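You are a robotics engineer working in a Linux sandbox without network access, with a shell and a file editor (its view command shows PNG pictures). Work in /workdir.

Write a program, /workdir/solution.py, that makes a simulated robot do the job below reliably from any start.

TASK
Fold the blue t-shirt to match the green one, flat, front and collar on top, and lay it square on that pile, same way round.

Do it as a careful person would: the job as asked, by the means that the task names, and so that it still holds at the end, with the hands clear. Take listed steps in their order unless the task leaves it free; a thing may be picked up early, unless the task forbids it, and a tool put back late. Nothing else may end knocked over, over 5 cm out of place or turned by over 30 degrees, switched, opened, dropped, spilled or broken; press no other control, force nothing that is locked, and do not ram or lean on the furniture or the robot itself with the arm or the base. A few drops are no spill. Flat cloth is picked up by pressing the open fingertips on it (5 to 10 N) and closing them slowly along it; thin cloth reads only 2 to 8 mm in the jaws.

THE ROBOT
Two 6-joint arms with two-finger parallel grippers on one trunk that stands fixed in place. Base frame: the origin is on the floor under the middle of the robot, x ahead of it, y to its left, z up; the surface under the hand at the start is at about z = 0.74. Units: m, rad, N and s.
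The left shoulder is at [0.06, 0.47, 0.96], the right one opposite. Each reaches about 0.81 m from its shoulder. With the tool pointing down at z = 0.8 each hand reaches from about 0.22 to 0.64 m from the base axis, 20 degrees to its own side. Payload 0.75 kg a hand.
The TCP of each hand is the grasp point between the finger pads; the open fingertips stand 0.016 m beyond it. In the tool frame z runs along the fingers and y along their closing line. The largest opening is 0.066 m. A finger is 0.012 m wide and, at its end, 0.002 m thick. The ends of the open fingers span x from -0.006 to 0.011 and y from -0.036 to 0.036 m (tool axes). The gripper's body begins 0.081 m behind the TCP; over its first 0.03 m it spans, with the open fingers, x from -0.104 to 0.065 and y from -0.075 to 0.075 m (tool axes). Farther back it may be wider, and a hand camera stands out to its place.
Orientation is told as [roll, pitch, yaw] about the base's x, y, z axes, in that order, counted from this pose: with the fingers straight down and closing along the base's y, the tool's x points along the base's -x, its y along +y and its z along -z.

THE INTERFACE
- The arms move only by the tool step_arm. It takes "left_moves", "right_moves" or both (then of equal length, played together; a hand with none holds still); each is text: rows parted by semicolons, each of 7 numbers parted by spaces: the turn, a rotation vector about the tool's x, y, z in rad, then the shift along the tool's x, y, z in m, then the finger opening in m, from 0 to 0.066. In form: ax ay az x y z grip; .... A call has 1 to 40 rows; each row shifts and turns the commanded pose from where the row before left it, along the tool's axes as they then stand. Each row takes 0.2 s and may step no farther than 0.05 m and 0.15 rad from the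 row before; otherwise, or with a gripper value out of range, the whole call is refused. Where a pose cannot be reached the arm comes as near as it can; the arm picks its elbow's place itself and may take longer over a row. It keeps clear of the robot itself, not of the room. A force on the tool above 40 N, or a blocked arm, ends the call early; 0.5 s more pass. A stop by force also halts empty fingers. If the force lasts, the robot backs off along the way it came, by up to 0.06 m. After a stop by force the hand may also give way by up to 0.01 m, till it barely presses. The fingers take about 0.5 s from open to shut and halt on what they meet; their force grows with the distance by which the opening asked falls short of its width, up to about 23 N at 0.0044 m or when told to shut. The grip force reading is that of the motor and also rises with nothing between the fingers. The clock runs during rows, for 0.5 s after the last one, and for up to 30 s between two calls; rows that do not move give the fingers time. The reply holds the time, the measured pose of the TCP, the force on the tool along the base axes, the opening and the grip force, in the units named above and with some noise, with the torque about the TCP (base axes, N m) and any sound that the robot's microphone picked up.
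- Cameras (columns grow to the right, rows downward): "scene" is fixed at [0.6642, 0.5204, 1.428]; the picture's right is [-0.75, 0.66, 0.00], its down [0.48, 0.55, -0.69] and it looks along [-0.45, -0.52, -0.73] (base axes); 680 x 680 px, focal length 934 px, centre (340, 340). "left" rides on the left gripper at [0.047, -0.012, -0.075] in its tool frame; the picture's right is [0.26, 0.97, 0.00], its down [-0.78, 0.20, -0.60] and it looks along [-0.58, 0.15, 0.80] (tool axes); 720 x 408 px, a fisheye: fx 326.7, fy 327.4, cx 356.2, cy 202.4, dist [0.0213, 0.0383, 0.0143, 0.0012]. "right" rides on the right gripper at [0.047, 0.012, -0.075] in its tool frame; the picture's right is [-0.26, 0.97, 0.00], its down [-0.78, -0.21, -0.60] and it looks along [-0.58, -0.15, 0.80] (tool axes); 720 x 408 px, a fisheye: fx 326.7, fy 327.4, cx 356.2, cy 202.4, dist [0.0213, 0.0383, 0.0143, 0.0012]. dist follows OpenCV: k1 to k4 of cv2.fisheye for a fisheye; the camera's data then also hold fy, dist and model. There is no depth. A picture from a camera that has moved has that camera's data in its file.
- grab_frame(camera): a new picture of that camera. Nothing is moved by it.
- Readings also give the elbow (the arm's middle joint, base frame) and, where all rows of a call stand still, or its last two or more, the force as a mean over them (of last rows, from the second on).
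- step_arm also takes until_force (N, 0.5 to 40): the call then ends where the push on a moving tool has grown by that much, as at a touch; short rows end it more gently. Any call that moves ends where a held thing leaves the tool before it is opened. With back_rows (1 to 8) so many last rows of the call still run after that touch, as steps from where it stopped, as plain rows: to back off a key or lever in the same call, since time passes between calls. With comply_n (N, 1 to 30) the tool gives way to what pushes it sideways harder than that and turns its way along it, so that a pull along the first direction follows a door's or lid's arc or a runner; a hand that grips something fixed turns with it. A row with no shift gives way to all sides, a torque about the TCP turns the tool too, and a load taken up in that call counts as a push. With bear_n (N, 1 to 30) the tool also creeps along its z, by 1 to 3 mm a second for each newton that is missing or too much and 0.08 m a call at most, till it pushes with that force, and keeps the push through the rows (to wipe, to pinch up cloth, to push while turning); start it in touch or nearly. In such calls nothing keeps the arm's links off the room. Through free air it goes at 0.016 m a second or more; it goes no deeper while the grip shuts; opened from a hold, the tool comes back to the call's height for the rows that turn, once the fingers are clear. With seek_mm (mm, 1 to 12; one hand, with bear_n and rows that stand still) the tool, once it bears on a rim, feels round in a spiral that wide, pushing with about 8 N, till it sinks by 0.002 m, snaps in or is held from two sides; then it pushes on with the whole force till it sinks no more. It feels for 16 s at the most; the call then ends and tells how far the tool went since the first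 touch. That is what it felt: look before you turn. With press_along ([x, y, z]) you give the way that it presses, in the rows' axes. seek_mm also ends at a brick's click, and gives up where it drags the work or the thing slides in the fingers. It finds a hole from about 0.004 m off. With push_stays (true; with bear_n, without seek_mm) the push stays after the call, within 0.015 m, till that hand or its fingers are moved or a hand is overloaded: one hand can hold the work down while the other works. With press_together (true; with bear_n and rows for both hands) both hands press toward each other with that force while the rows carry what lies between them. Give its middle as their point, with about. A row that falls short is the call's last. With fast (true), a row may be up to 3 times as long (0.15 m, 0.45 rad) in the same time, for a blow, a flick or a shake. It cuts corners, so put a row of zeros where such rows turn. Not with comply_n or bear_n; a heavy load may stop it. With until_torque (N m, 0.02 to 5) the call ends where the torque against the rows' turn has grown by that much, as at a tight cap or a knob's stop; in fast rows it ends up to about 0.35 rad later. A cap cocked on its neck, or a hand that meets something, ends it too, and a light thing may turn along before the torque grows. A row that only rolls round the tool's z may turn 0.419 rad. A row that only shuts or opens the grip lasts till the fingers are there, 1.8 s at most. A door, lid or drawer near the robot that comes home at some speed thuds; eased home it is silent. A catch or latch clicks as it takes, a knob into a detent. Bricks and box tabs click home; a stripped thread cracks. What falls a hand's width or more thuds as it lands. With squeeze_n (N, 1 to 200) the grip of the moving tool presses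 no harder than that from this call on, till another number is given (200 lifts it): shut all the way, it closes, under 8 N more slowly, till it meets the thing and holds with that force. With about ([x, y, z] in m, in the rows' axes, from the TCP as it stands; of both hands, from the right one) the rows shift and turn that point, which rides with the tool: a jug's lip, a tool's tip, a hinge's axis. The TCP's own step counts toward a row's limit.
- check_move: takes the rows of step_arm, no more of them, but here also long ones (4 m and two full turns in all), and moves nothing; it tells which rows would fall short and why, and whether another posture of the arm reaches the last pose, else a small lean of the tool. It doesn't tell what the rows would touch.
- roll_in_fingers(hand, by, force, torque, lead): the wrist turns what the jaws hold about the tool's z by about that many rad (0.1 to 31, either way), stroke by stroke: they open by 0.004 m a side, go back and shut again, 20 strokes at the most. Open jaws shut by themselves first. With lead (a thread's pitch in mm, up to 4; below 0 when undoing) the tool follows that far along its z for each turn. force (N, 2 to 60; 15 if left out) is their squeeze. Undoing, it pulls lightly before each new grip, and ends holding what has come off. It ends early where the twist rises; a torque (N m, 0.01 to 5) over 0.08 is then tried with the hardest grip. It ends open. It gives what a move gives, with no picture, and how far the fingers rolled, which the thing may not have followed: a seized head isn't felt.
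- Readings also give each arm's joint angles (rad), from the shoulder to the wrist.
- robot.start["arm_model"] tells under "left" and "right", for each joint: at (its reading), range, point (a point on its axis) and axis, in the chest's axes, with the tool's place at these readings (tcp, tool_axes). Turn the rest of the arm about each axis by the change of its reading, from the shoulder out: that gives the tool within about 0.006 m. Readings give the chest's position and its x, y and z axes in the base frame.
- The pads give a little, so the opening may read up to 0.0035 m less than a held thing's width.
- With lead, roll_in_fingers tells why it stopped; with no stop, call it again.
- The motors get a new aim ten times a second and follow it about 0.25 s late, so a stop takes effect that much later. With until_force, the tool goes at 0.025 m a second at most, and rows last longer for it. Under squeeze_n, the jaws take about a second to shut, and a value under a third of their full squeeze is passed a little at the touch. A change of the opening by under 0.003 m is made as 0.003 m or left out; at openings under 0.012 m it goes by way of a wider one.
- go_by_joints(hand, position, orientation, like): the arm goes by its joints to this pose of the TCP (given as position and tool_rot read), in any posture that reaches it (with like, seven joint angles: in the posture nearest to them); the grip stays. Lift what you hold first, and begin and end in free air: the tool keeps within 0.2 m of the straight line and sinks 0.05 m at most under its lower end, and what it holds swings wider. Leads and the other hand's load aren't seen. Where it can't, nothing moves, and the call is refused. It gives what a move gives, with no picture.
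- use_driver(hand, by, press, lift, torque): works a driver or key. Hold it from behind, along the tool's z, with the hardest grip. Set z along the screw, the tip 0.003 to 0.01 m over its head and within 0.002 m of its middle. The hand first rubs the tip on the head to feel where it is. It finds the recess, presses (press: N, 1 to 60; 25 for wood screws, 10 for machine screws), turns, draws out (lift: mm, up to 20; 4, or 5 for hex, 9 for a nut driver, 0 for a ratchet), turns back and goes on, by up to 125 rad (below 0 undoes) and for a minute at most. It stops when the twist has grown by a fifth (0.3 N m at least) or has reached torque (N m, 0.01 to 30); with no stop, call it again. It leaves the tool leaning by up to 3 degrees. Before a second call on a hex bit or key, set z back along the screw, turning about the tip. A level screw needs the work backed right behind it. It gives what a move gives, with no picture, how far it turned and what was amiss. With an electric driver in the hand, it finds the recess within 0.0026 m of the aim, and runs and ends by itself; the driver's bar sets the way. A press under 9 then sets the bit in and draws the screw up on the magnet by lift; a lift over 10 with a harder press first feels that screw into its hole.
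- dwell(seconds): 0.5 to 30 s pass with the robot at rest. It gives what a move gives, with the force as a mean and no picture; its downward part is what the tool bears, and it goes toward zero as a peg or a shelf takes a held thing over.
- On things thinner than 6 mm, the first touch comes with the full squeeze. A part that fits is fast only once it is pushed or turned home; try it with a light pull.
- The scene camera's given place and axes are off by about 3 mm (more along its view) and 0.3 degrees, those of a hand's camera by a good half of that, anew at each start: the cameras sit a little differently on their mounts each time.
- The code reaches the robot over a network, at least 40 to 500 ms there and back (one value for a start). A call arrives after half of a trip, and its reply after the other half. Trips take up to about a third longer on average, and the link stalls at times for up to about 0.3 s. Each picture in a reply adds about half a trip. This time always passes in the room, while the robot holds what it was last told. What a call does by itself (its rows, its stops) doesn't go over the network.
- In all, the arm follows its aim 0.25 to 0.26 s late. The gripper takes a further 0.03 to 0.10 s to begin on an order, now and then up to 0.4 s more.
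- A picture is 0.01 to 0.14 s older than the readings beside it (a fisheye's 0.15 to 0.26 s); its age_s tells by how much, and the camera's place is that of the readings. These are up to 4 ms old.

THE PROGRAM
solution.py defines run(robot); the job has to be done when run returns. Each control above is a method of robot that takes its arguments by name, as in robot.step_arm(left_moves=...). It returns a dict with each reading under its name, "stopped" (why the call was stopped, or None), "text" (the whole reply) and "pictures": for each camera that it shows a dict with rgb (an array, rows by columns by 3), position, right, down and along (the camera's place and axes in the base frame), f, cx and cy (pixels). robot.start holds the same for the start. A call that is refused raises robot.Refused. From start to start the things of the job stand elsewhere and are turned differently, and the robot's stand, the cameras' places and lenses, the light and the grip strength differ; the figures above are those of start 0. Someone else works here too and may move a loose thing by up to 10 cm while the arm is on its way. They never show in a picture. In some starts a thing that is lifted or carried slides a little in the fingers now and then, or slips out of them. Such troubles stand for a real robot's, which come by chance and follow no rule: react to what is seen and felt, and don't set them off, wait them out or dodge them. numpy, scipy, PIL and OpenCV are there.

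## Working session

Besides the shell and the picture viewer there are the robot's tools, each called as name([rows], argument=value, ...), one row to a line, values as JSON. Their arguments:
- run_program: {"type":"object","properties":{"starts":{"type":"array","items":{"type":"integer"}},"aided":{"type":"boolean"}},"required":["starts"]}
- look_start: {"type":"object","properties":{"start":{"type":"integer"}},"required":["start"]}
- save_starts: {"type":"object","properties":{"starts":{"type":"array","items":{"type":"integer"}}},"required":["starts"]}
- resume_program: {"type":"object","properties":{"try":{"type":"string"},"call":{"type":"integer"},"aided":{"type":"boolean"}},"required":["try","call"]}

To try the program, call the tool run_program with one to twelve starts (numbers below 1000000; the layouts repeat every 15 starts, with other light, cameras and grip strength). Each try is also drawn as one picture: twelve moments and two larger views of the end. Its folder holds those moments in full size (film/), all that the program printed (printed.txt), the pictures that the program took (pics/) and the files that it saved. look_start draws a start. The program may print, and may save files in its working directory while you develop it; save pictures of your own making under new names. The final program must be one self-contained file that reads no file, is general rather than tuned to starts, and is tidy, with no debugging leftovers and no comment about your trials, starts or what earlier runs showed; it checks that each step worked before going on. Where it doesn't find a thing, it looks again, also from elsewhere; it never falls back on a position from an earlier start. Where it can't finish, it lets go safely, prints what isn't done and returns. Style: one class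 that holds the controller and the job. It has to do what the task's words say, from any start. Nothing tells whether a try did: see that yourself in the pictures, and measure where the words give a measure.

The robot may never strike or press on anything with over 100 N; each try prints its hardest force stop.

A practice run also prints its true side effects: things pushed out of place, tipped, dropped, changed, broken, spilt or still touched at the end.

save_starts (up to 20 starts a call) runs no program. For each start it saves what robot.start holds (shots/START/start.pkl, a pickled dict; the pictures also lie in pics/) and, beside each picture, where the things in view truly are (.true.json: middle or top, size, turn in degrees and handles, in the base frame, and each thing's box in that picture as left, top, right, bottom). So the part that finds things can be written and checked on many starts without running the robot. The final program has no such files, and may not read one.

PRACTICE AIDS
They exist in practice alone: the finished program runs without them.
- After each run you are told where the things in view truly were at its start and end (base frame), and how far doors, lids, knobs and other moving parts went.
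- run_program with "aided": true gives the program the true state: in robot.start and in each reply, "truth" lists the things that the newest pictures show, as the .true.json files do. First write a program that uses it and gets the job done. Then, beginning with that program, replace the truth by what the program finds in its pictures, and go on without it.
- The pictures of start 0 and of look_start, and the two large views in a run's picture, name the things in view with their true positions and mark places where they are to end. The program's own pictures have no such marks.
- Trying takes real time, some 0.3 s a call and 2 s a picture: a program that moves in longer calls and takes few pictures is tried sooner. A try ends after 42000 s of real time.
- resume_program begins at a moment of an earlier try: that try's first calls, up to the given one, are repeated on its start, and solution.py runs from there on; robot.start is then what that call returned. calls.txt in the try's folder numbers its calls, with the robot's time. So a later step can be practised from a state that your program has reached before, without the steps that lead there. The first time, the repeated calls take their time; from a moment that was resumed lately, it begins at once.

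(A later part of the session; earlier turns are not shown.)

View /tmp/a.png

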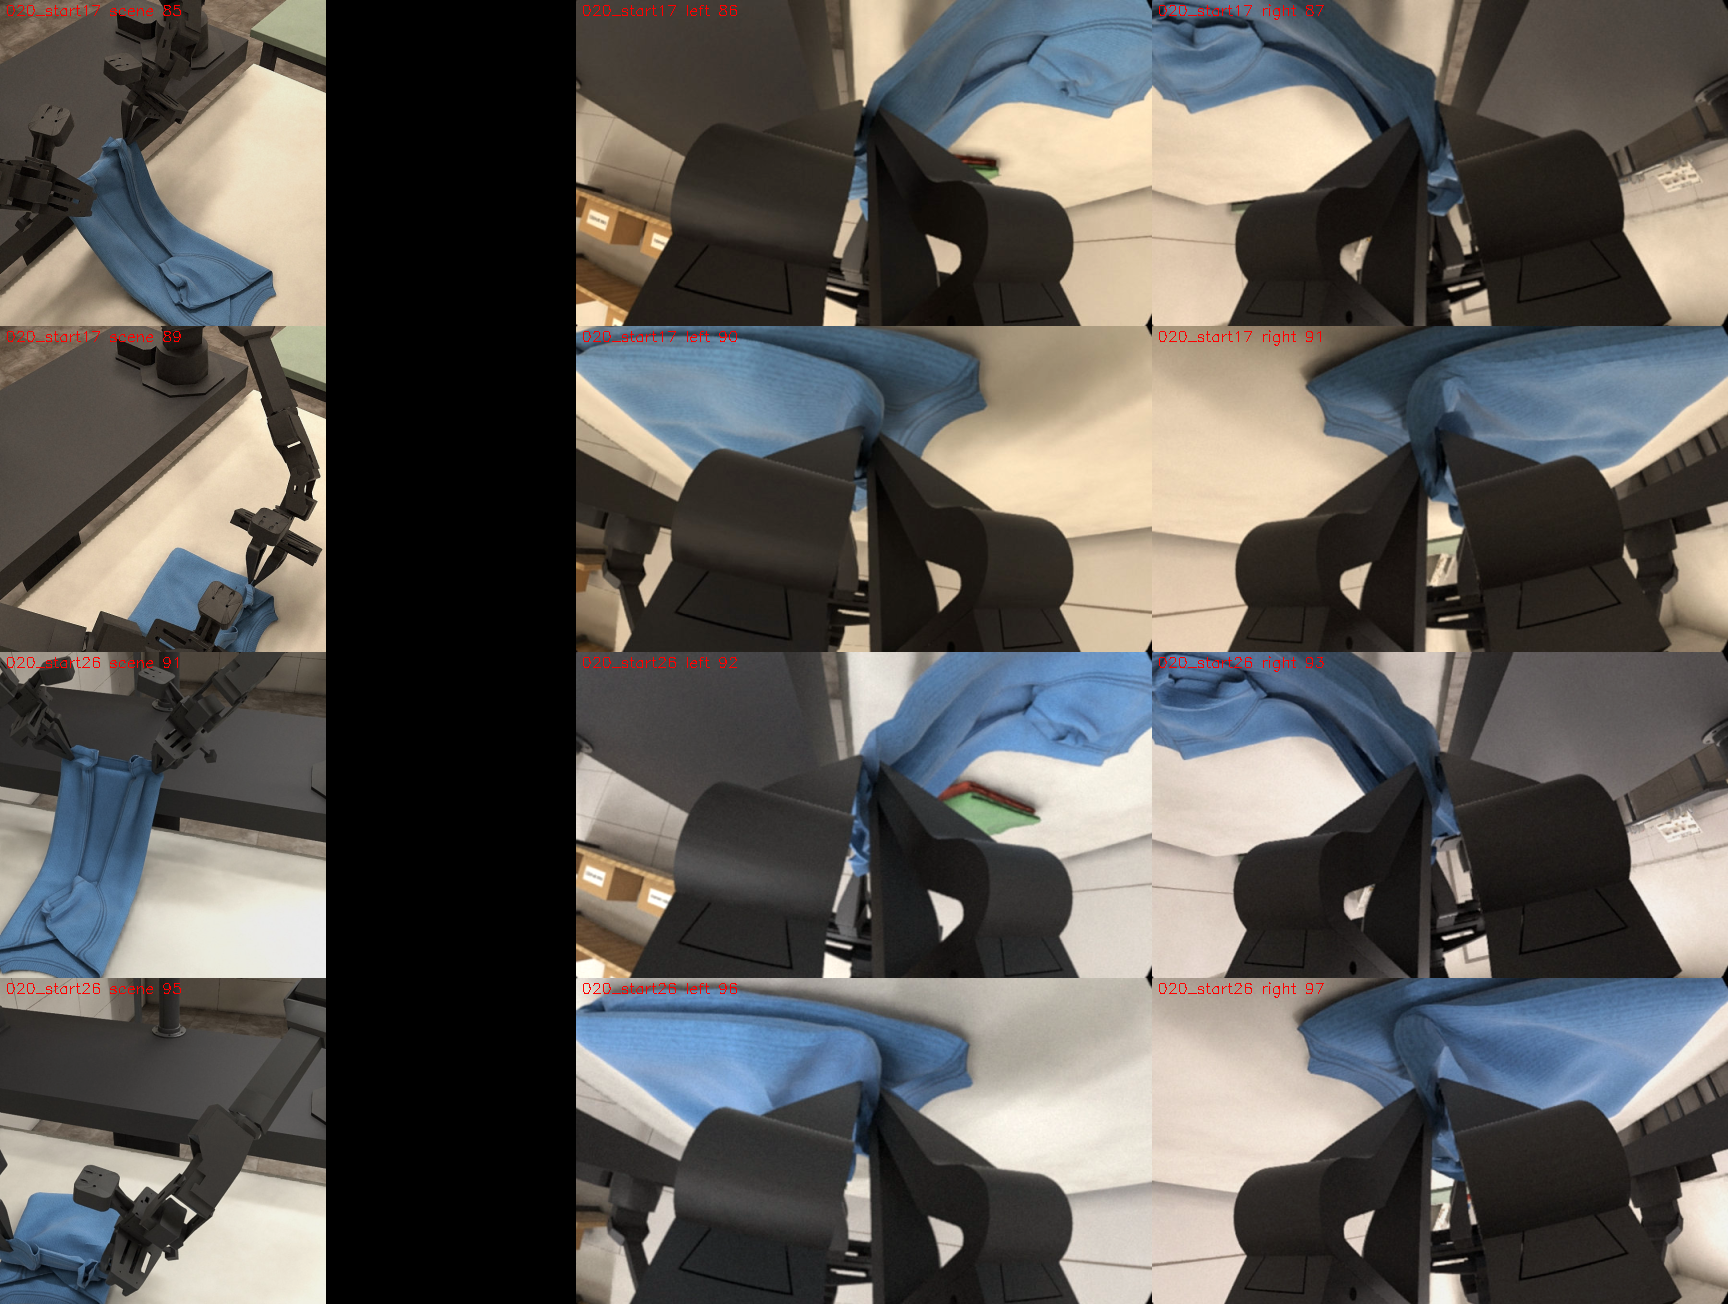

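```bash
cd /workdir/dev; ls; wc -l main.py; sed -n 1,330p main.py
```

```text
base.py
base2.py
base3.py
base4.py
base5.py
cal.py
cal2.py
cal3.py
calres.py
col.py
crease.py
cv.py
dry.sh
e1.py
e10.py
e2.py
e3.py
e4.py
e5.py
e6.py
e7.py
e8.py
e9.py
ed.py
ends
fake.py
fake2.py
feat.py
fin.py
flap.py
geo.py
hang.py
hem2.py
hem3.py
hemend.py
hemtr.py
hemv.py
hs.py
hs2.py
hv.py
hv2.py
hv3.py
hv4.py
hyp.py
keys.py
lg.py
log.pkl
log.txt
main.py
main15.py
main16.py
main17.py
main18.py
main19.py
main20.py
main21.py
main22.py
main23.py
mk.sh
ov.py
p1.py
p2.py
pg.py
pk.py
pk2.py
plan.py
push.py
recv.py
reg.py
replay.py
score.py
sheet.py
show.py
side.py
sil.py
sil2.py
sil3.py
sil4.py
sil5.py
st.py
stage.py
stage2.py
tab.py
tp.py
un.py
variants.py
wrap.py
wv.py
1036 main.py
"""Fold the blue t-shirt like the green one and lay it square on the pile.

The shirt lies flat, back up, with its hem toward the robot. Both hands fold
its sides in and its hem up to the collar, turn the packet half round on the
table, lift it by the fold and lay it down front up. As the pile lies out of
the left hand's reach, it is slid nearer for this and slid back afterwards.

A frame is [x, y, angle] on the table. In a shirt's frame u runs from the hem
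to the collar and v to the left. A shape is a shirt's frame followed, for the
left and the right side, by the u and |v| of the near corner and the |v| of the
crease at the shoulder, or by three NaN where that side lies open.
A pose is [x, y, z, yaw, lean x, lean y, opening] of the fingertips.
"""
import re
from collections import namedtuple

import cv2
import numpy as np
from scipy.optimize import least_squares
from scipy.spatial.transform import Rotation
from scipy.stats import qmc

rad = np.radians
KEEP = np.nan

# The robot
SIDE = {"left": 1, "right": -1}
SHOULDER = {hand: np.array([0.06, 0.47 * s, 0.96]) for hand, s in SIDE.items()}
UPPER_ARM, FOREARM, HAND, FINGERTIP, OPEN = 0.3058, 0.300, 0.216, 0.016, 0.066
POINTING_DOWN = np.diag([-1.0, 1.0, -1.0])
GRIPPER_HULL = np.array(
    [(x, y, -0.097) for x in (-0.012, 0.012) for y in (-0.075, 0.075)]
    + [(x, y, z) for x in (-0.104, 0.065) for y in (-0.012, 0.012) for z in (-0.097, -0.127)])
TRUNK_FRONT = 0.190
JOINT_ERROR = rad([1.0, 0.7, 0.7, 3.0, 2.0, 4.0])  # how far the joints may truly lie from their readings
SAG = 0.018  # how far a rising hand stays below its command
FREE = 0.047  # the length of a row in free air

# The table and the shirts
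TABLE, PILE_TOP = 0.740, 0.782
HIDDEN, OTHER, BLUE, GREEN = range(4)
FLAT_RIM, PACKET_RIM = [TABLE + 0.005], [TABLE + 0.005, TABLE + 0.02]  # the levels at which an outline is seen
RIM_ON_PILE = {GREEN: PILE_TOP - 0.016, BLUE: PILE_TOP + 0.010}
PATTERN = np.array([(0.0, 0.1665), (0.262, 0.1665), (0.247, 0.207), (0.340, 0.259), (0.402, 0.150),
                    (0.437, 0.068), (0.450, 0.054), (0.439, 0.028), (0.436, 0.0)])  # half a flat shirt's outline
HEM_CORNER, CUFF_CORNER = PATTERN[0], PATTERN[3]
LENGTH, SHOULDER_U = 0.450, 0.425
CREASE = {1: slice(3, 6), -1: slice(6, 9)}
LIES_OPEN, FOLDED = [np.nan] * 3, [0.221, 0.0945, 0.0945]
TOLERANCE = 0.025

# The folds. What is added to half the pile's width, at the hem and at the shoulder, to aim a side's crease:
FIRST_CREASE, SECOND_CREASE, CREASE_WANTED = (-0.015, 0.011), (-0.006, 0.004), (-0.012, -0.002)
# The way of a side: the part done, the part of the full height, and the part of the sag that is made up for.
ARC = (0.275, 0.83, 1), (0.5, 1, 1), (0.725, 0.85, 0.5), (0.9, 0.51, 0), (0.985, 0.24, 0)
SIDES_AT_X = 0.283  # where the hem lies while the sides are folded
CORNER_BITE, WRIST_TURN = 0.033, 35  # cloth taken at a corner; degrees by which the hem's hand turns and leans
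Pinch = namedtuple("Pinch", "bite inset tilt splay rim over thickness")
HEM_PINCH = Pinch(bite=0.040, inset=0.030, tilt=37, splay=15, rim=0.008, over=0.11, thickness=0.0)
FOLD_PINCH = Pinch(bite=0.032, inset=0.030, tilt=33, splay=0, rim=0.011, over=0.14, thickness=0.0042)
HANG_PITCH, HANG_TILT, HANG_SPLAY = 28, 17, -12  # degrees that the hands add while the packet hangs
LAY_OFFSET = np.array([0.003, -0.006, rad(-3)])  # where to aim in the pile's frame
ASKEW = 0.007  # with its collar end farther off the pile's middle, the packet is laid anew


def unit(vector):
    return np.asarray(vector, float) / np.linalg.norm(vector)


def wrap(angle):
    return (angle + np.pi) % (2 * np.pi) - np.pi


def heading(angle):
    return np.stack([np.cos(angle), np.sin(angle)], -1)


def bearing(vector):
    return np.arctan2(vector[1], vector[0])


def turned(points, angle):
    points = np.asarray(points, float)
    return points[..., :1] * heading(angle) + points[..., 1:] * heading(angle + np.pi / 2)


def place(frame, points):
    """Points given in a frame, on the table."""
    return frame[..., :2] + turned(points, frame[..., 2])


def local(frame, points):
    """Points on the table, in a frame."""
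    return turned(points - frame[:2], -frame[2])


def outline(shape):
    """The polygon of a shape on the table."""
    halves = []
    for side, (near, near_v, far_v) in zip((1, -1), shape[3:].reshape(2, 3)):
        half = PATTERN
        if not np.isnan(near):
            shoulder = np.interp(far_v, PATTERN[[5, 4], 1], PATTERN[[5, 4], 0])
            half = np.vstack([(near, near_v), (shoulder, far_v), PATTERN[5:]])
        halves.append(half * [1, side])
    return place(shape, np.vstack([halves[0], halves[1][-2::-1]]))


def fold_end(shape):
    """The left and the right corner at the end away from the collar."""
    return outline(shape)[[0, -1]]


def box(shape):
    """The frame in the middle of a folded shape, and its length and width."""
    left, right = shape[3:].reshape(2, 3)
    near = fold_end(shape).mean(0)
    angle = bearing(place(shape, (SHOULDER_U, (left[2] - right[2]) / 2)) - near)
    length = (place(shape, (LENGTH, 0)) - near) @ heading(angle)
    size = np.array([length, (left[1:].sum() + right[1:].sum()) / 2])
    return np.r_[near + length / 2 * heading(angle), angle], size


def shifted(shape, shift):
    """A frame, shape or pose, moved along the table."""
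    return np.r_[shape[:2] + shift, shape[2:]]


def carried(shape, start, end):
    """A shape after the motion that takes one frame to another."""
    return np.r_[place(end, local(start, shape[:2])), shape[2] + end[2] - start[2], shape[3:]]


def distances(polygon, points):
    """Signed distances of points from a polygon's edge."""
    edges = np.roll(polygon, -1, 0) - polygon
    gaps = points[:, None] - polygon
    along = np.clip((gaps * edges).sum(-1) / (edges * edges).sum(-1), 0, 1)
    gaps = gaps - along[..., None] * edges
    lengths = np.hypot(gaps[..., 0], gaps[..., 1])
    rows, nearest = np.arange(len(points)), lengths.argmin(1)
    gaps, edges = gaps[rows, nearest], edges[nearest]
    return lengths[rows, nearest] * np.sign(gaps[:, 1] * edges[:, 0] - gaps[:, 0] * edges[:, 1])


def rim_gaps(shape, rim):
    """By how much rays pass outside a shape, given where they cross one or more levels of its rim."""
    return np.min([distances(outline(shape), level) for level in rim], axis=0)


def is_packet(shape):
    return shape[3] > LENGTH / 4


def robust_fit(residuals, count):
    """Parameters, in units of their spread, that make most residuals (in m) small."""
    x = np.zeros(count)
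    for scale, loss in ((0.02, "soft_l1"), (0.008, "cauchy"), (0.003, "cauchy")):
        x = least_squares(lambda y: np.r_[residuals(y), 0.008 * y], x, loss=loss, f_scale=scale, max_nfev=12).x
    return x


def pose(xy=(KEEP, KEEP), z=KEEP, yaw=KEEP, lean=(KEEP, KEEP), grip=KEEP):
    """A pose; what is left out stays as it is."""
    return np.array([xy[0], xy[1], z, yaw, lean[0], lean[1], grip], float)


def leaning(degrees, toward):
    return rad(degrees) * heading(toward)


def tilted(xy, z, yaw, degrees=0.0, grip=KEEP):
    return pose(xy, z, yaw, leaning(degrees, yaw), grip)


def tool_axes(p):
    turn = Rotation.from_rotvec([p[5], -p[4], 0]) * Rotation.from_rotvec([0, 0, p[3]])
    return turn.as_matrix() @ POINTING_DOWN


def pose_at(tip, axes, like):
    """The pose with this tip and these axes that has the turn and the opening of another."""
    lean = np.arccos(np.clip(-axes[2, 2], -1, 1)) * heading(bearing(axes[:2, 2]))
    upright = Rotation.from_rotvec([-lean[1], lean[0], 0]).as_matrix() @ axes
    return pose(tip, tip[2], like[3] + wrap(bearing(-upright[:, 0]) - like[3]), lean, like[6])


def displaced(p, twist):
    return pose_at(p[:3] + twist[3:], Rotation.from_rotvec(twist[:3]).as_matrix() @ tool_axes(p), p)


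def facing(hand, xy, z, angle, tilt, pitch=0.0, splay=0.0, grip=KEEP):
    """A pose that is tilted toward the other hand and closes along the angle, toward which it is pitched."""
    upright = tilted(xy, z, angle - SIDE[hand] * rad(90 + splay), tilt, grip)
    return displaced(upright, np.r_[leaning(pitch, angle - np.pi / 2), np.zeros(4)])


def arm_links(hand, p):
    """The wrist from the shoulder, and the directions of upper arm, forearm and hand."""
    lean = np.hypot(p[..., 4], p[..., 5])[..., None] + 1e-9
    fingers = np.concatenate([p[..., 4:6] * np.sin(lean) / lean, -np.cos(lean)], -1)
    wrist = p[..., :3] - HAND * fingers - SHOULDER[hand]
    radius = np.hypot(wrist[..., 0], wrist[..., 1])[..., None]
    span = np.clip(np.hypot(radius, wrist[..., 2:]), 0.1, 0.605)
    links = []
    for sign, a, b in ((1, UPPER_ARM, FOREARM), (-1, FOREARM, UPPER_ARM)):
        rise = np.arctan2(wrist[..., 2:], radius) + sign * np.arccos((a * a + span ** 2 - b * b) / (2 * a * span))
        links.append(np.concatenate([wrist[..., :2] / radius * np.cos(rise), np.sin(rise)], -1))
    return wrist, links[0], links[1], fingers


def strain(hand, p):
    """Above zero where the arm is overstretched, cramped, at its shoulder's stop or straight at the wrist."""
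    wrist, upper, fore, fingers = arm_links(hand, p)
    bend = np.arccos(np.clip((fore * fingers).sum(-1), -1, 1))
    return np.maximum.reduce([np.abs(np.linalg.norm(wrist, axis=-1) - 0.383) - 0.203,
                              0.1 * (rad(10) - np.arcsin(upper[..., 2])), 0.1 * (rad(18) - bend)])


def within_reach(hand, p, slack=0.0):
    """The pose, leaning outward by as much as the arm needs."""
    if strain(hand, p) <= slack:
        return p
    leans = np.array(sorted(np.arange(-30, 70, 0.5), key=abs))
    options = np.tile(p, (len(leans), 1))
    options[:, 4:6] += rad(leans)[:, None] * unit(p[:2] - SHOULDER[hand][:2])
    return options[np.argmin(np.maximum(strain(hand, options), slack))]


def joint_twists(hand, p):
    """The turn and the shift of the fingertips for each radian of each joint."""
    wrist, upper, fore, fingers = arm_links(hand, p)
    across = unit([-wrist[1], wrist[0], 0])
    axes = np.array([(0, 0, 1), across, across, fore, unit(np.cross(fore, fingers)), fingers])
    points = SHOULDER[hand] + np.array([np.zeros(3), np.zeros(3), UPPER_ARM * upper, wrist, wrist, wrist])
    return np.hstack([axes, np.cross(axes, p[:3] - points)])


def clears_trunk(p, front):
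    hull = p[:3] + GRIPPER_HULL @ tool_axes(p).T
    return ((hull[:, 0] > front) | (hull[:, 2] > 0.85)).all()


def step_row(a, b):
    """The row of step_arm that leads from one pose to another."""
    axes_a, axes_b = tool_axes(a), tool_axes(b)
    shift = b[:3] - FINGERTIP * axes_b[:, 2] - a[:3] + FINGERTIP * axes_a[:, 2]
    return np.r_[Rotation.from_matrix(axes_a.T @ axes_b).as_rotvec(), axes_a.T @ shift, b[6]]


class ShirtFolder:
    """Drives the two arms by what the hand cameras show, and does the job with them."""

    def __init__(self, robot):
        self.robot = robot
        self.reply = robot.start
        self.joint_errors = {hand: np.zeros(6) for hand in SIDE}
        self.sent = {hand: self.read_pose(hand, pose(yaw=0.0, grip=OPEN)) for hand in SIDE}
        self.aim = dict(self.sent)
        self.trunk = TRUNK_FRONT + 0.004
        self.rays = {}
        self.fingers = {}
        self.to_do = ["fold the sides in", "fold the hem up", "lay the shirt square on the pile"]

    # Moving

    def read_pose(self, hand, like):
        axes = Rotation.from_euler("xyz", self.reply[hand + "_tool_rot"]).as_matrix() @ POINTING_DOWN
        return pose_at(np.array(self.reply[hand + "_position"]) + FINGERTIP * axes[:, 2], axes, like)

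    def true_pose(self, hand):
        read = self.read_pose(hand, self.sent[hand])
        return displaced(read, self.joint_errors[hand] @ joint_twists(hand, read))

    def motor_pose(self, hand, wanted):
        """What to ask of the motors so that the fingertips truly come to a pose."""
        wanted = p = within_reach(hand, wanted)
        for _ in range(2):
            p = displaced(wanted, -self.joint_errors[hand] @ joint_twists(hand, p))
        return within_reach(hand, p, 0.003)

    @staticmethod
    def rows_between(start, end, step):
        """The poses, by hand, of the rows that lead from one set of poses to another."""
        count = max(max(np.linalg.norm((end[h] - start[h])[:3]) / step,
                        np.linalg.norm((end[h] - start[h])[3:6]) / 0.146) for h in start)
        way = [start]
        for part in np.linspace(0, 1, int(count) + 2)[1:]:
            a = way[-1]
            b = {h: within_reach(h, start[h] + (end[h] - start[h]) * part, 0.008) for h in start}
            rows = [step_row(a[h], b[h]) for h in start]
            pieces = max(max(np.linalg.norm(r[:3]) / 0.148, np.linalg.norm(r[3:6]) / 0.049) for r in rows)
            way += [{h: a[h] + (b[h] - a[h]) * f for h in start} for f in np.linspace(0, 1, int(pieces) + 2)[1:]]
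        return way[1:]

    def play(self, way):
        """Run rows to these motor poses, passing over a few that fall short. False if the arms were held up."""
        hands, shortfalls = list(way[0]), 0
        while way:
            poses, way = [self.sent] + way[:40], way[40:]
            moves = {hand + "_moves": ";".join(" ".join(f"{value:.5f}" for value in step_row(a[hand], b[hand]))
                                               for a, b in zip(poses, poses[1:])) for hand in hands}
            self.reply = self.robot.step_arm(**moves)
            self.sent = {**self.sent, **poses[-1]}
            short = re.search(r"hand out of reach.*?row (\d+)", self.reply["text"])
            if not (short or self.reply["stopped"]):
                continue
            here = {hand: self.read_pose(hand, self.sent[hand]) for hand in hands}
            self.sent.update(here)
            shortfalls += 1
            if "robot's body" in self.reply["text"]:
                self.trunk = min(self.trunk + 0.003, TRUNK_FRONT + 0.03)
            if self.reply["stopped"] or shortfalls > 6:
                self.aim.update({hand: self.true_pose(hand) for hand in hands})
                return False
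            way = poses[int(short[1]) + 1:] + way
            way[:1] = self.rows_between(here, way[0], 0.02) if way else []
        return True

    def move(self, *keys, rest=0):
        """Go through keys of (poses by hand, length of a row), then stand still for some rows."""
        hands = [hand for hand in SIDE if any(hand in poses for poses, _ in keys)]
        way = [{hand: self.sent[hand] for hand in hands}]
        for poses, step in keys:
            end = dict(way[-1])
            for hand, p in poses.items():
                self.aim[hand] = np.where(np.isnan(p), self.aim[hand], p)
                end[hand] = self.motor_pose(hand, self.aim[hand])
            way += self.rows_between(way[-1], end, step)
        return self.play(way[1:] + way[-1:] * rest)
```

```bash
cd /workdir/dev; sed -n 330,700p main.py
```

```text
        return self.play(way[1:] + way[-1:] * rest)

    def set_grip(self, hands, opening):
        for _ in range(2):
            for hand in hands:
                self.aim[hand] = np.r_[self.aim[hand][:6], opening]
            if self.play([{hand: np.r_[self.sent[hand][:6], opening] for hand in hands}]):
                return

    def holds(self, hand, thickness=0.0):
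        return max(thickness, 0.0006) < self.reply[hand + "_opening"] < 0.025

    def lifted(self, z=0.89):
        """The key that takes both hands straight up, clear of the cloth and the pile."""
        return {hand: pose(z=max(self.aim[hand][2], z)) for hand in SIDE}, 0.04

    def parked(self, hand):
        return tilted((0.34, 0.40 * SIDE[hand]), 1.03, -SIDE[hand] * rad(40), grip=OPEN)

    # Seeing

    def look(self, camera, close=False):
        """A view: each pixel's label, with the camera's place as the motors tell it.

        What is dark counts as hidden. In a close view that holds for the hand's own fingers only, not for shadows.
        """
        picture = self.robot.grab_frame(camera=camera)["pictures"][camera]
        if camera not in self.rays:
            self.rays[camera] = self.pixel_rays(picture)
        view = {"camera": camera, "place": np.array(picture["position"], float),
                "axes": np.array([picture["right"], picture["down"], picture["along"]], float).T}
        if camera in SIDE:
            read = self.read_pose(camera, self.sent[camera])
            view["tip"], view["twists"] = read[:3], joint_twists(camera, read)
        image = cv2.GaussianBlur(picture["rgb"], (0, 0), 0.8).astype(np.float32) + 1
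        spots, _ = self.on_plane(view, self.rays[camera][::6, ::6].reshape(-1, 3), TABLE)
        colours = image[::6, ::6].reshape(-1, 3)
        on_table = (np.abs(spots[:, 0] - 0.55) < 0.32) & (np.abs(spots[:, 1]) < 0.6)
        colours = colours[on_table] if on_table.sum() > 100 else colours
        pale = colours.min(1)
        image /= np.median(colours[pale >= 0.8 * np.percentile(pale, 98)], axis=0)
        red, green, blue = np.moveaxis(image, -1, 0)
        bright = image.max(-1)
        labels = np.where((bright > 0.42) | ((red > 1.6 * green) & (red > 0.2)), OTHER, HIDDEN).astype(np.uint8)
        labels[(blue > 1.45 * red) & (bright > 0.25)] = BLUE
        labels[(green > 1.18 * red) & (green > 1.2 * blue) & (bright > 0.2)] = GREEN
        printed = ((red > 1.9 * blue) & (green > 1.6 * blue) & (green > 0.45)).astype(np.uint8)
        labels[cv2.dilate(cv2.erode(printed, np.ones((5, 5))), np.ones((35, 35))) > 0] = HIDDEN
        view["labels"] = labels = cv2.medianBlur(labels, 3)
        if camera in SIDE and self.reply[camera + "_opening"] > OPEN - 0.004:
            self.fingers[camera] = self.fingers.get(camera, 0) + np.where(labels == HIDDEN, 1, -1)
            if close:
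                shaded = np.where((blue > 1.45 * red) & (bright > 0.12), BLUE, OTHER)
                labels[labels == HIDDEN] = shaded[labels == HIDDEN]
                labels[cv2.dilate((self.fingers[camera] > 0).astype(np.uint8), np.ones((5, 5))) > 0] = HIDDEN
        return view

    @staticmethod
    def pixel_rays(picture):
        height, width = picture["rgb"].shape[:2]
        columns, rows = np.meshgrid(np.arange(width), np.arange(height))
        flat = np.stack([(columns - picture["cx"]) / picture["f"],
                         (rows - picture["cy"]) / picture.get("fy", picture["f"])], -1)
        if picture.get("model") == "fisheye":
            flat = cv2.fisheye.undistortPoints(flat, np.eye(3), np.array(picture["dist"], float))
        rays = np.dstack([flat, np.ones((height, width))])
        return rays / np.linalg.norm(rays, axis=-1, keepdims=True)

    def on_plane(self, view, rays, z, joint_errors=None):
        """Where a view's rays meet a level plane, and the sine of their slope."""
        origin, axes = view["place"], view["axes"]
        if view["camera"] in SIDE:
            twist = (joint_errors or self.joint_errors)[view["camera"]] @ view["twists"]
            turn = Rotation.from_rotvec(twist[:3]).as_matrix()
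            origin, axes = view["tip"] + twist[3:] + turn @ (origin - view["tip"]), turn @ axes
        rays = rays @ axes.T
        slope = np.maximum(-rays[:, 2], 0.02)
        return origin[:2] + rays[:, :2] * ((origin[2] - z) / slope)[:, None], slope

    def edge_rays(self, view, colour):
        """The rays to the rim of a colour, except where the robot or the print makes that rim."""
        labels = view["labels"]
        patch = cv2.morphologyEx((labels == colour).astype(np.uint8), cv2.MORPH_OPEN, np.ones((5, 5)))
        rim = cv2.morphologyEx(patch, cv2.MORPH_GRADIENT, cv2.getStructuringElement(cv2.MORPH_CROSS, (3, 3)))
        hidden = cv2.morphologyEx((labels == HIDDEN).astype(np.uint8), cv2.MORPH_OPEN, np.ones((5, 5)))
        return self.rays[view["camera"]][(rim > 0) & (cv2.dilate(hidden, np.ones((9, 9))) == 0)]

    def edge_points(self, views, colour, levels):
        """For each level, where the rays to the rim of a colour cross it, one ray to a small cell."""
        points = []
        for view in views:
            rays = self.edge_rays(view, colour)
            spots, slope = self.on_plane(view, rays, levels[0])
            rays = rays[slope > 0.6][np.unique(np.round(spots[slope > 0.6] / 0.004), axis=0, return_index=True)[1]]
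            points.append([self.on_plane(view, rays, z)[0] for z in levels])
        return np.concatenate(points, axis=1)

    def search(self, views, colour, z, shape, sweep):
        """The shape, moved to where it best covers a colour when turned by up to sweep degrees."""
        cell, corner, cells = 0.01, np.array([-0.2, -1.1]), (160, 220)
        votes = np.zeros(cells, np.float32)
        for view in views:
            labels = view["labels"][::3, ::3].ravel()
            spots, slope = self.on_plane(view, self.rays[view["camera"]][::3, ::3].reshape(-1, 3), z)
            index = np.round((spots - corner) / cell).astype(int)
            seen = (labels != HIDDEN) & (slope > 0.4) & ((index >= 0) & (index < cells)).all(1)
            np.add.at(votes, tuple(index[seen].T), np.where(labels[seen] == colour, 1, -1))
        middle = np.r_[outline(shape).mean(0), 0.0]
        matches = []
        for turn in rad(np.arange(-sweep, sweep + 1, 5)):
            polygon = np.round(outline(carried(shape, middle, np.array([0.4, 0.4, turn]))) / cell)
            stamp = cv2.fillPoly(np.zeros((81, 81), np.float32), [polygon[:, ::-1].astype(np.int32)], 1)
            scores = cv2.matchTemplate(np.sign(votes), stamp, cv2.TM_CCORR)
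            best = np.array(np.unravel_index(scores.argmax(), scores.shape))
            matches.append((scores.max(), *(corner + cell * best + 0.4), turn))
        return carried(shape, middle, np.array(max(matches)[1:]))

    def measure(self, views, colour, levels, guess, sweep, give=0.015):
        """The shape that best fits the rim of a colour, its creases giving a little, and the share that it fits."""
        shape = self.search(views, colour, np.mean(levels), guess, sweep)
        rim = self.edge_points(views, colour, levels)
        near = rim[:, np.abs(rim_gaps(shape, rim)) < 0.06]
        if near.shape[1] < 60:
            return shape, 0.0
        middle = np.r_[outline(shape).mean(0), 0.0]

        def varied(x):
            cut = shape + np.r_[0, 0, 0, give * x[3:]]
            return carried(cut, middle, middle + x[:3] * [0.03, 0.03, rad(6)])

        shape = varied(robust_fit(lambda x: rim_gaps(varied(x), near), 9))
        gaps = np.abs(rim_gaps(shape, rim))
        return shape, (gaps[gaps < 0.2] < 0.012).mean()

    def viewpoint(self, hand, xy, z, yaw, tilt=0.0):
        """A pose to look from, drawn in toward the shoulder until the hand needs little more lean."""
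        p = tilted((max(xy[0], 0.28), xy[1]), z, yaw, tilt, OPEN)
        while strain(hand, p) > 0.025:
            p[:2] -= 0.01 * unit(p[:2] - SHOULDER[hand][:2])
        return p

    def find_blue(self, expected, *others, give=0.015):
        """Look down on the blue shirt from both sides, and from elsewhere if need be, for the shape that fits it.

        The expected shape wins a close match against the others that the shirt may have.
        """
        polygon = outline(expected)
        middle = (polygon.min(0) + polygon.max(0)) / 2
        spread = max(0.155, 0.4 * np.ptp(polygon[:, 1]))
        views = []
        for height, wider, enough in ((1.03, 0.0, 0.82), (1.10, 0.08, 0.72), (1.00, 0.04, 0.62)):
            poses = {hand: self.viewpoint(hand, middle + [0, s * (spread + wider)], height, -s * np.pi / 2)
                     for hand, s in SIDE.items()}
            apart = {hand: np.r_[KEEP, (self.aim[hand][1:] + p[1:]) / 2] for hand, p in poses.items()}
            apart = {hand: np.r_[p[:2], max(p[2], 0.92), p[3:]] for hand, p in apart.items()}
            self.move(self.lifted(), (apart, FREE), (poses, FREE), rest=2)
            views += [self.look(hand) for hand in SIDE]
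            fits = [self.measure(views, BLUE, PACKET_RIM if is_packet(guess) else FLAT_RIM, guess, 30, give)
                    for guess in (expected, *others)]
            shape, share = max(fits, key=lambda fit: fit[1] + 0.08 * (fit is fits[0]))
            if share > enough:
                return shape
        raise RuntimeError("the blue shirt does not lie as it should")

    def find_pile(self, guess, colour=GREEN, give=0.015):
        """Look down on the pile's top shirt with the right hand, and from elsewhere if need be."""
        self.move(self.lifted(), ({"left": self.parked("left")}, FREE))
        frame, views = box(guess)[0], []
        for shift in ((-0.11, 0.02), (-0.05, 0.03), (-0.07, 0.12), (-0.07, -0.12)):
            self.move(({"right": self.viewpoint("right", place(frame, shift), 1.04, wrap(frame[2]), -8)}, FREE), rest=2)
            views.append(self.look("right"))
            if len(views) > 1:
                shape, share = self.measure(views, colour, [RIM_ON_PILE[colour]], guess, 40, give)
                if share > 0.6:
                    return shape
        raise RuntimeError("the pile cannot be made out")

    def corner_shift(self, hand, shape, corner, z):
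        """How far a corner lies from where it is expected, seen from close by; None if it is not there."""
        polygon = outline(shape)
        points = self.edge_points([self.look(hand, close=True)], BLUE, [z])[0]
        points = points[np.linalg.norm(points - corner, axis=1) < 0.06]
        if len(points) < 10:
            return None
        shift = 0.02 * robust_fit(lambda x: distances(polygon, points - 0.02 * x), 2)
        return shift if (np.abs(distances(polygon, points - shift)) < 0.008).mean() > 0.5 else None

    def sideways_miss(self, frame):
        """How far left of the pile's frame the packet's collar end lies, as the hands that hold its fold see it."""
        sides = []
        for hand, s in SIDE.items():
            view = self.look(hand)
            cloth = cv2.erode((view["labels"] == BLUE).astype(np.uint8), np.ones((3, 3))) > 0
            u, v = local(frame, self.on_plane(view, self.rays[hand][cloth], PILE_TOP + 0.005)[0]).T
            sides.append(np.max(s * v, where=(np.abs(u - 0.10) < 0.03) & (np.abs(v) < 0.17), initial=0.0))
        return (sides[0] - sides[1]) / 2 if min(sides) > 0.04 else 0.0

    def survey(self, middle, height):
        """Views of the table from all cameras, then of the flat shirt from all round, and that shirt's rough shape."""
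        self.move(({hand: self.viewpoint(hand, middle + np.array([0, 0.22 * s]), height, -s * np.pi / 2)
                    for hand, s in SIDE.items()}, FREE), rest=2)
        views = [self.look(camera) for camera in ("scene", "left", "right")]
        shirt = self.search(views, BLUE, TABLE, np.r_[middle, 0.0, LIES_OPEN, LIES_OPEN], 60)
        if np.linalg.norm(outline(shirt).mean(0) - middle) > 0.4:
            return views, shirt
        stations = (0.10, 0.24, 0.92, -80, 25), (0.24, 0.19, 0.94, -10, 0), (0.22, 0.14, 1.02, 60, -15)
        for u, v, z, yaw, tilt in stations:
            self.move(({hand: self.viewpoint(hand, place(shirt, (u, s * v)), z, s * rad(yaw), tilt)
                        for hand, s in SIDE.items()}, FREE), rest=2)
            views += [self.look(hand) for hand in SIDE]
        return views, self.search(views, BLUE, TABLE, shirt, 30)

    def calibrate(self, views, shirt):
        """Find the joints' errors from the flat shirt's outline. Gives its shape, or None if the views disagree."""
        rims = []
        for view in views:
            rays = self.edge_rays(view, BLUE)
            spots, slope = self.on_plane(view, rays, TABLE)
            rays = rays[(slope > 0.4) & (np.abs(distances(outline(shirt), spots)) < 0.1)]
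            rims.append(rays[::len(rays) // 120 + 1])
        if sum(map(len, rims)) < 400:
            return None

        def unpack(x):
            errors = {"left": JOINT_ERROR * x[:6], "right": JOINT_ERROR * x[6:12]}
            return errors, shirt + np.r_[x[12:15] * [0.05, 0.05, rad(10)], np.zeros(6)]

        def residuals(x):
            errors, moved = unpack(x)
            spots, slopes = zip(*(self.on_plane(v, r, TABLE + 0.002, errors) for v, r in zip(views, rims)))
            spots = (spots[0] + 0.002 * x[15:],) + spots[1:]
            return distances(outline(moved), np.vstack(spots)) * np.concatenate(slopes)

        x = robust_fit(residuals, 17)
        if np.percentile(np.abs(residuals(x)), 75) > 0.005:
            return None
        self.joint_errors, shirt = unpack(x)
        self.aim = {hand: self.true_pose(hand) for hand in SIDE}
        return shirt

    def find_shirt_and_pile(self):
        """The shapes of the flat blue shirt and of the green one, looked for from up to three places."""
        for middle, height in (((0.40, 0.08), 1.06), ((0.42, -0.04), 1.10), ((0.38, 0.18), 1.10)):
            views, shirt = self.survey(middle, height)
            shirt = self.calibrate(views, shirt)
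            if shirt is not None and sum((view["labels"] == GREEN).sum() for view in views) > 3000:
                pile = self.search(views, GREEN, RIM_ON_PILE[GREEN], np.r_[np.zeros(3), FOLDED, FOLDED], 40)
                pile = self.find_pile(pile)
                return self.find_blue(shirt), pile
        raise RuntimeError("the flat blue shirt and the pile cannot be made out")

    # Handling cloth

    def pinch(self, shape, grasps, z, depth, over=0.11, back=0.0, thickness=0.0, seen_again=False):
        """Pinch the cloth with both hands. grasps holds by hand the pose, the corner and the way out of it.

        Each hand first checks on its corner, from as far back as is asked. It tries again, with a
        deeper bite, if it holds less than the thickness of all the layers.
        """
        def hover(hand, height):
            p = grasps[hand][0]
            lean = p[4:6] - leaning(450 * back, p[3])
            return pose(p[:2] + shifts[hand] - back * heading(p[3]), TABLE + height, p[3], lean, OPEN)

        shifts = {hand: np.zeros(2) for hand in grasps}
        self.move(self.lifted(TABLE + over), ({hand: hover(hand, over) for hand in shifts}, FREE))
        for attempt in range(3):
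            self.move(({hand: hover(hand, 0.05 + back / 3) for hand in shifts}, 0.03), rest=2)
            presses = {}
            for hand in shifts:
                p, corner, out = grasps[hand]
                shift = self.corner_shift(hand, shifted(shape, shifts[hand]), corner + shifts[hand], z)
                if shift is not None:
                    shifts[hand] = shifts[hand] + shift
                elif not seen_again:
                    return self.let_go()
                xy = p[:2] + shifts[hand] - 0.004 * unit(p[:2] - SHOULDER[hand][:2]) - 0.004 * attempt * out
                lean = p[4:6] - rad(1.5 + 2 * attempt) * out
                presses[hand] = pose(xy, TABLE - depth - 0.002 * attempt, p[3], lean, p[6])
            above = {hand: np.r_[p[:2], TABLE + 0.035 + back / 2, p[3:]] for hand, p in presses.items()}
            self.move((above, 0.008 + back / 5), ({hand: pose(z=TABLE + 0.01) for hand in presses}, 0.015),
                      (presses, 0.012))
            hard = [hand for hand in presses if np.linalg.norm(self.reply[hand + "_ft_force"]) > 18]
            if hard:
                self.move(({hand: pose(z=self.aim[hand][2] + 0.004) for hand in hard}, 0.01))
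            self.set_grip(presses, 0.0)
            shifts = {hand: shift for hand, shift in shifts.items() if not self.holds(hand, thickness * (attempt < 2))}
            if not shifts:
                return True
            self.set_grip(shifts, 0.03)
            self.move(({hand: pose(z=TABLE + 0.05) for hand in shifts}, 0.03))
        return self.let_go()

    def let_go(self):
        """Open both hands and lift them off. Always False, as it ends a step that went wrong."""
        self.set_grip(SIDE, 0.04)
        self.move(self.lifted())
        return False

    def put_down(self, keys):
        """Take what is still held down those of these rising keys that lie below the hands."""
        below = [key for key in keys if key[0]["left"][2] < self.aim["left"][2]]
        if below:
            self.move(*below[::-1])

    def slide(self, poses, centre, shift, turn, depth, spread=0.0):
        """Press the shut fingers on the cloth and slide it, turning it about a centre."""
        def key(part, z):
            return {hand: pose(centre + part * shift + (1 + part * spread) * turned(p[:2] - centre, part * turn),
                               TABLE + z, p[3] + part * turn, turned(p[4:6], part * turn), 0.0)
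                    for hand, p in poses.items()}

        if self.move(self.lifted(), (key(0, 0.10), FREE), (key(0, 0.03), 0.035), (key(0, -depth), 0.015)):
            self.move(*[(key(part, 0.004 - depth), 0.022) for part in (0.25, 0.5, 0.75, 1.0)])
        self.move(self.lifted(TABLE + 0.10))

    # Folding the sides

    def corner_grasp(self, hand, side, shirt, corner, out):
        """How to pinch a corner of the flat shirt: (pose, corner, way out) and the point held, or None."""
        corner, out = place(shirt, corner * [1, side]), turned(unit(out) * [1, side], shirt[2])
        opening = CORNER_BITE + 0.007
        options = sorted(((turn, tilt) for turn in range(-35, 36, 5) for tilt in range(-14, 45, 2)),
                         key=lambda option: option[0] ** 2 + option[1] ** 2)
        for turn, tilt in options:
            yaw = shirt[2] + wrap(bearing(out) - side * np.pi / 2 - shirt[2]) + rad(turn)
            closing = side * heading(yaw + np.pi / 2)
            inner = corner - CORNER_BITE * unit(out + closing)
            ahead = np.interp(tilt, [-15, 0, 15], [-0.003, 0.004, 0.011])
            p = tilted(inner + closing * (opening / 2 + 0.001) + ahead * heading(yaw), TABLE - 0.01, yaw, tilt, opening)
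            reached = strain(hand, p) <= 0 and p[0] > TRUNK_FRONT + 0.04
            if reached and clears_trunk(self.motor_pose(hand, p), self.trunk):
                return (p, corner, closing), np.abs(local(shirt, inner))
        return None

    def side_grasps(self, side, shirt):
        """By hand, the grasps of one side's cuff (by that side's hand) and hem; None if out of reach."""
        grasps = {hand: self.corner_grasp(hand, side, shirt, CUFF_CORNER, (0.27, 0.96)) if s == side
                  else self.corner_grasp(hand, side, shirt, HEM_CORNER, (-1, 1))
                  for hand, s in SIDE.items()}
        return grasps if all(grasps.values()) else None

    def bring_in_reach(self, side, shirt):
        """Slide the shirt by the least that lets both hands pinch one side of it."""
        shifts = sorted(((x, y) for x in np.arange(-0.12, 0.13, 0.02) for y in np.arange(-0.12, 0.13, 0.04)),
                        key=lambda shift: np.hypot(shift[0], 1.5 * shift[1]))
        for shift in map(np.array, shifts):
            if all(self.side_grasps(side, shifted(shirt, shift + (spare, 0))) for spare in (-0.02, 0.012)):
                break
        else:
            raise RuntimeError("the shirt lies out of reach")

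        def pressing(u, v):
            return {hand: tilted(place(shirt, (u, v * s)), TABLE, -s * rad(52)) for hand, s in SIDE.items()}

        def cost(spot):
            strains = [strain(hand, shifted(p, by)) for hand, p in pressing(*spot).items() for by in (0.0, shift)]
            return max(*strains, 0.10) - 0.3 * spot[0] + 0.01 * spot[1]

        ahead = [(0.335, v) for v in np.arange(0.125, 0.21, 0.01)] + [(0.29, 0.125), (0.24, 0.125)]
        u, v = min(ahead, key=cost) if shift[0] >= 0 else (0.08, 0.125)
        self.slide(pressing(u, v), place(shirt, (u, 0)), shift, 0.0, 0.010, spread=0.04)
        return shifted(shirt, shift)

    def fold_side(self, side, shirt, grasps, goal, hem, shoulder):
        """Draw the shirt taut to a goal frame by one side and fold that side in, with its crease at these |v|."""
        slant = (shoulder - hem) / SHOULDER_U
        drag, arc = [{} for _ in range(5)], [{} for _ in range(5)]
        for hand, (_, (u, v)) in grasps.items():
            cuff = SIDE[hand] == side
            start = self.aim[hand]
```

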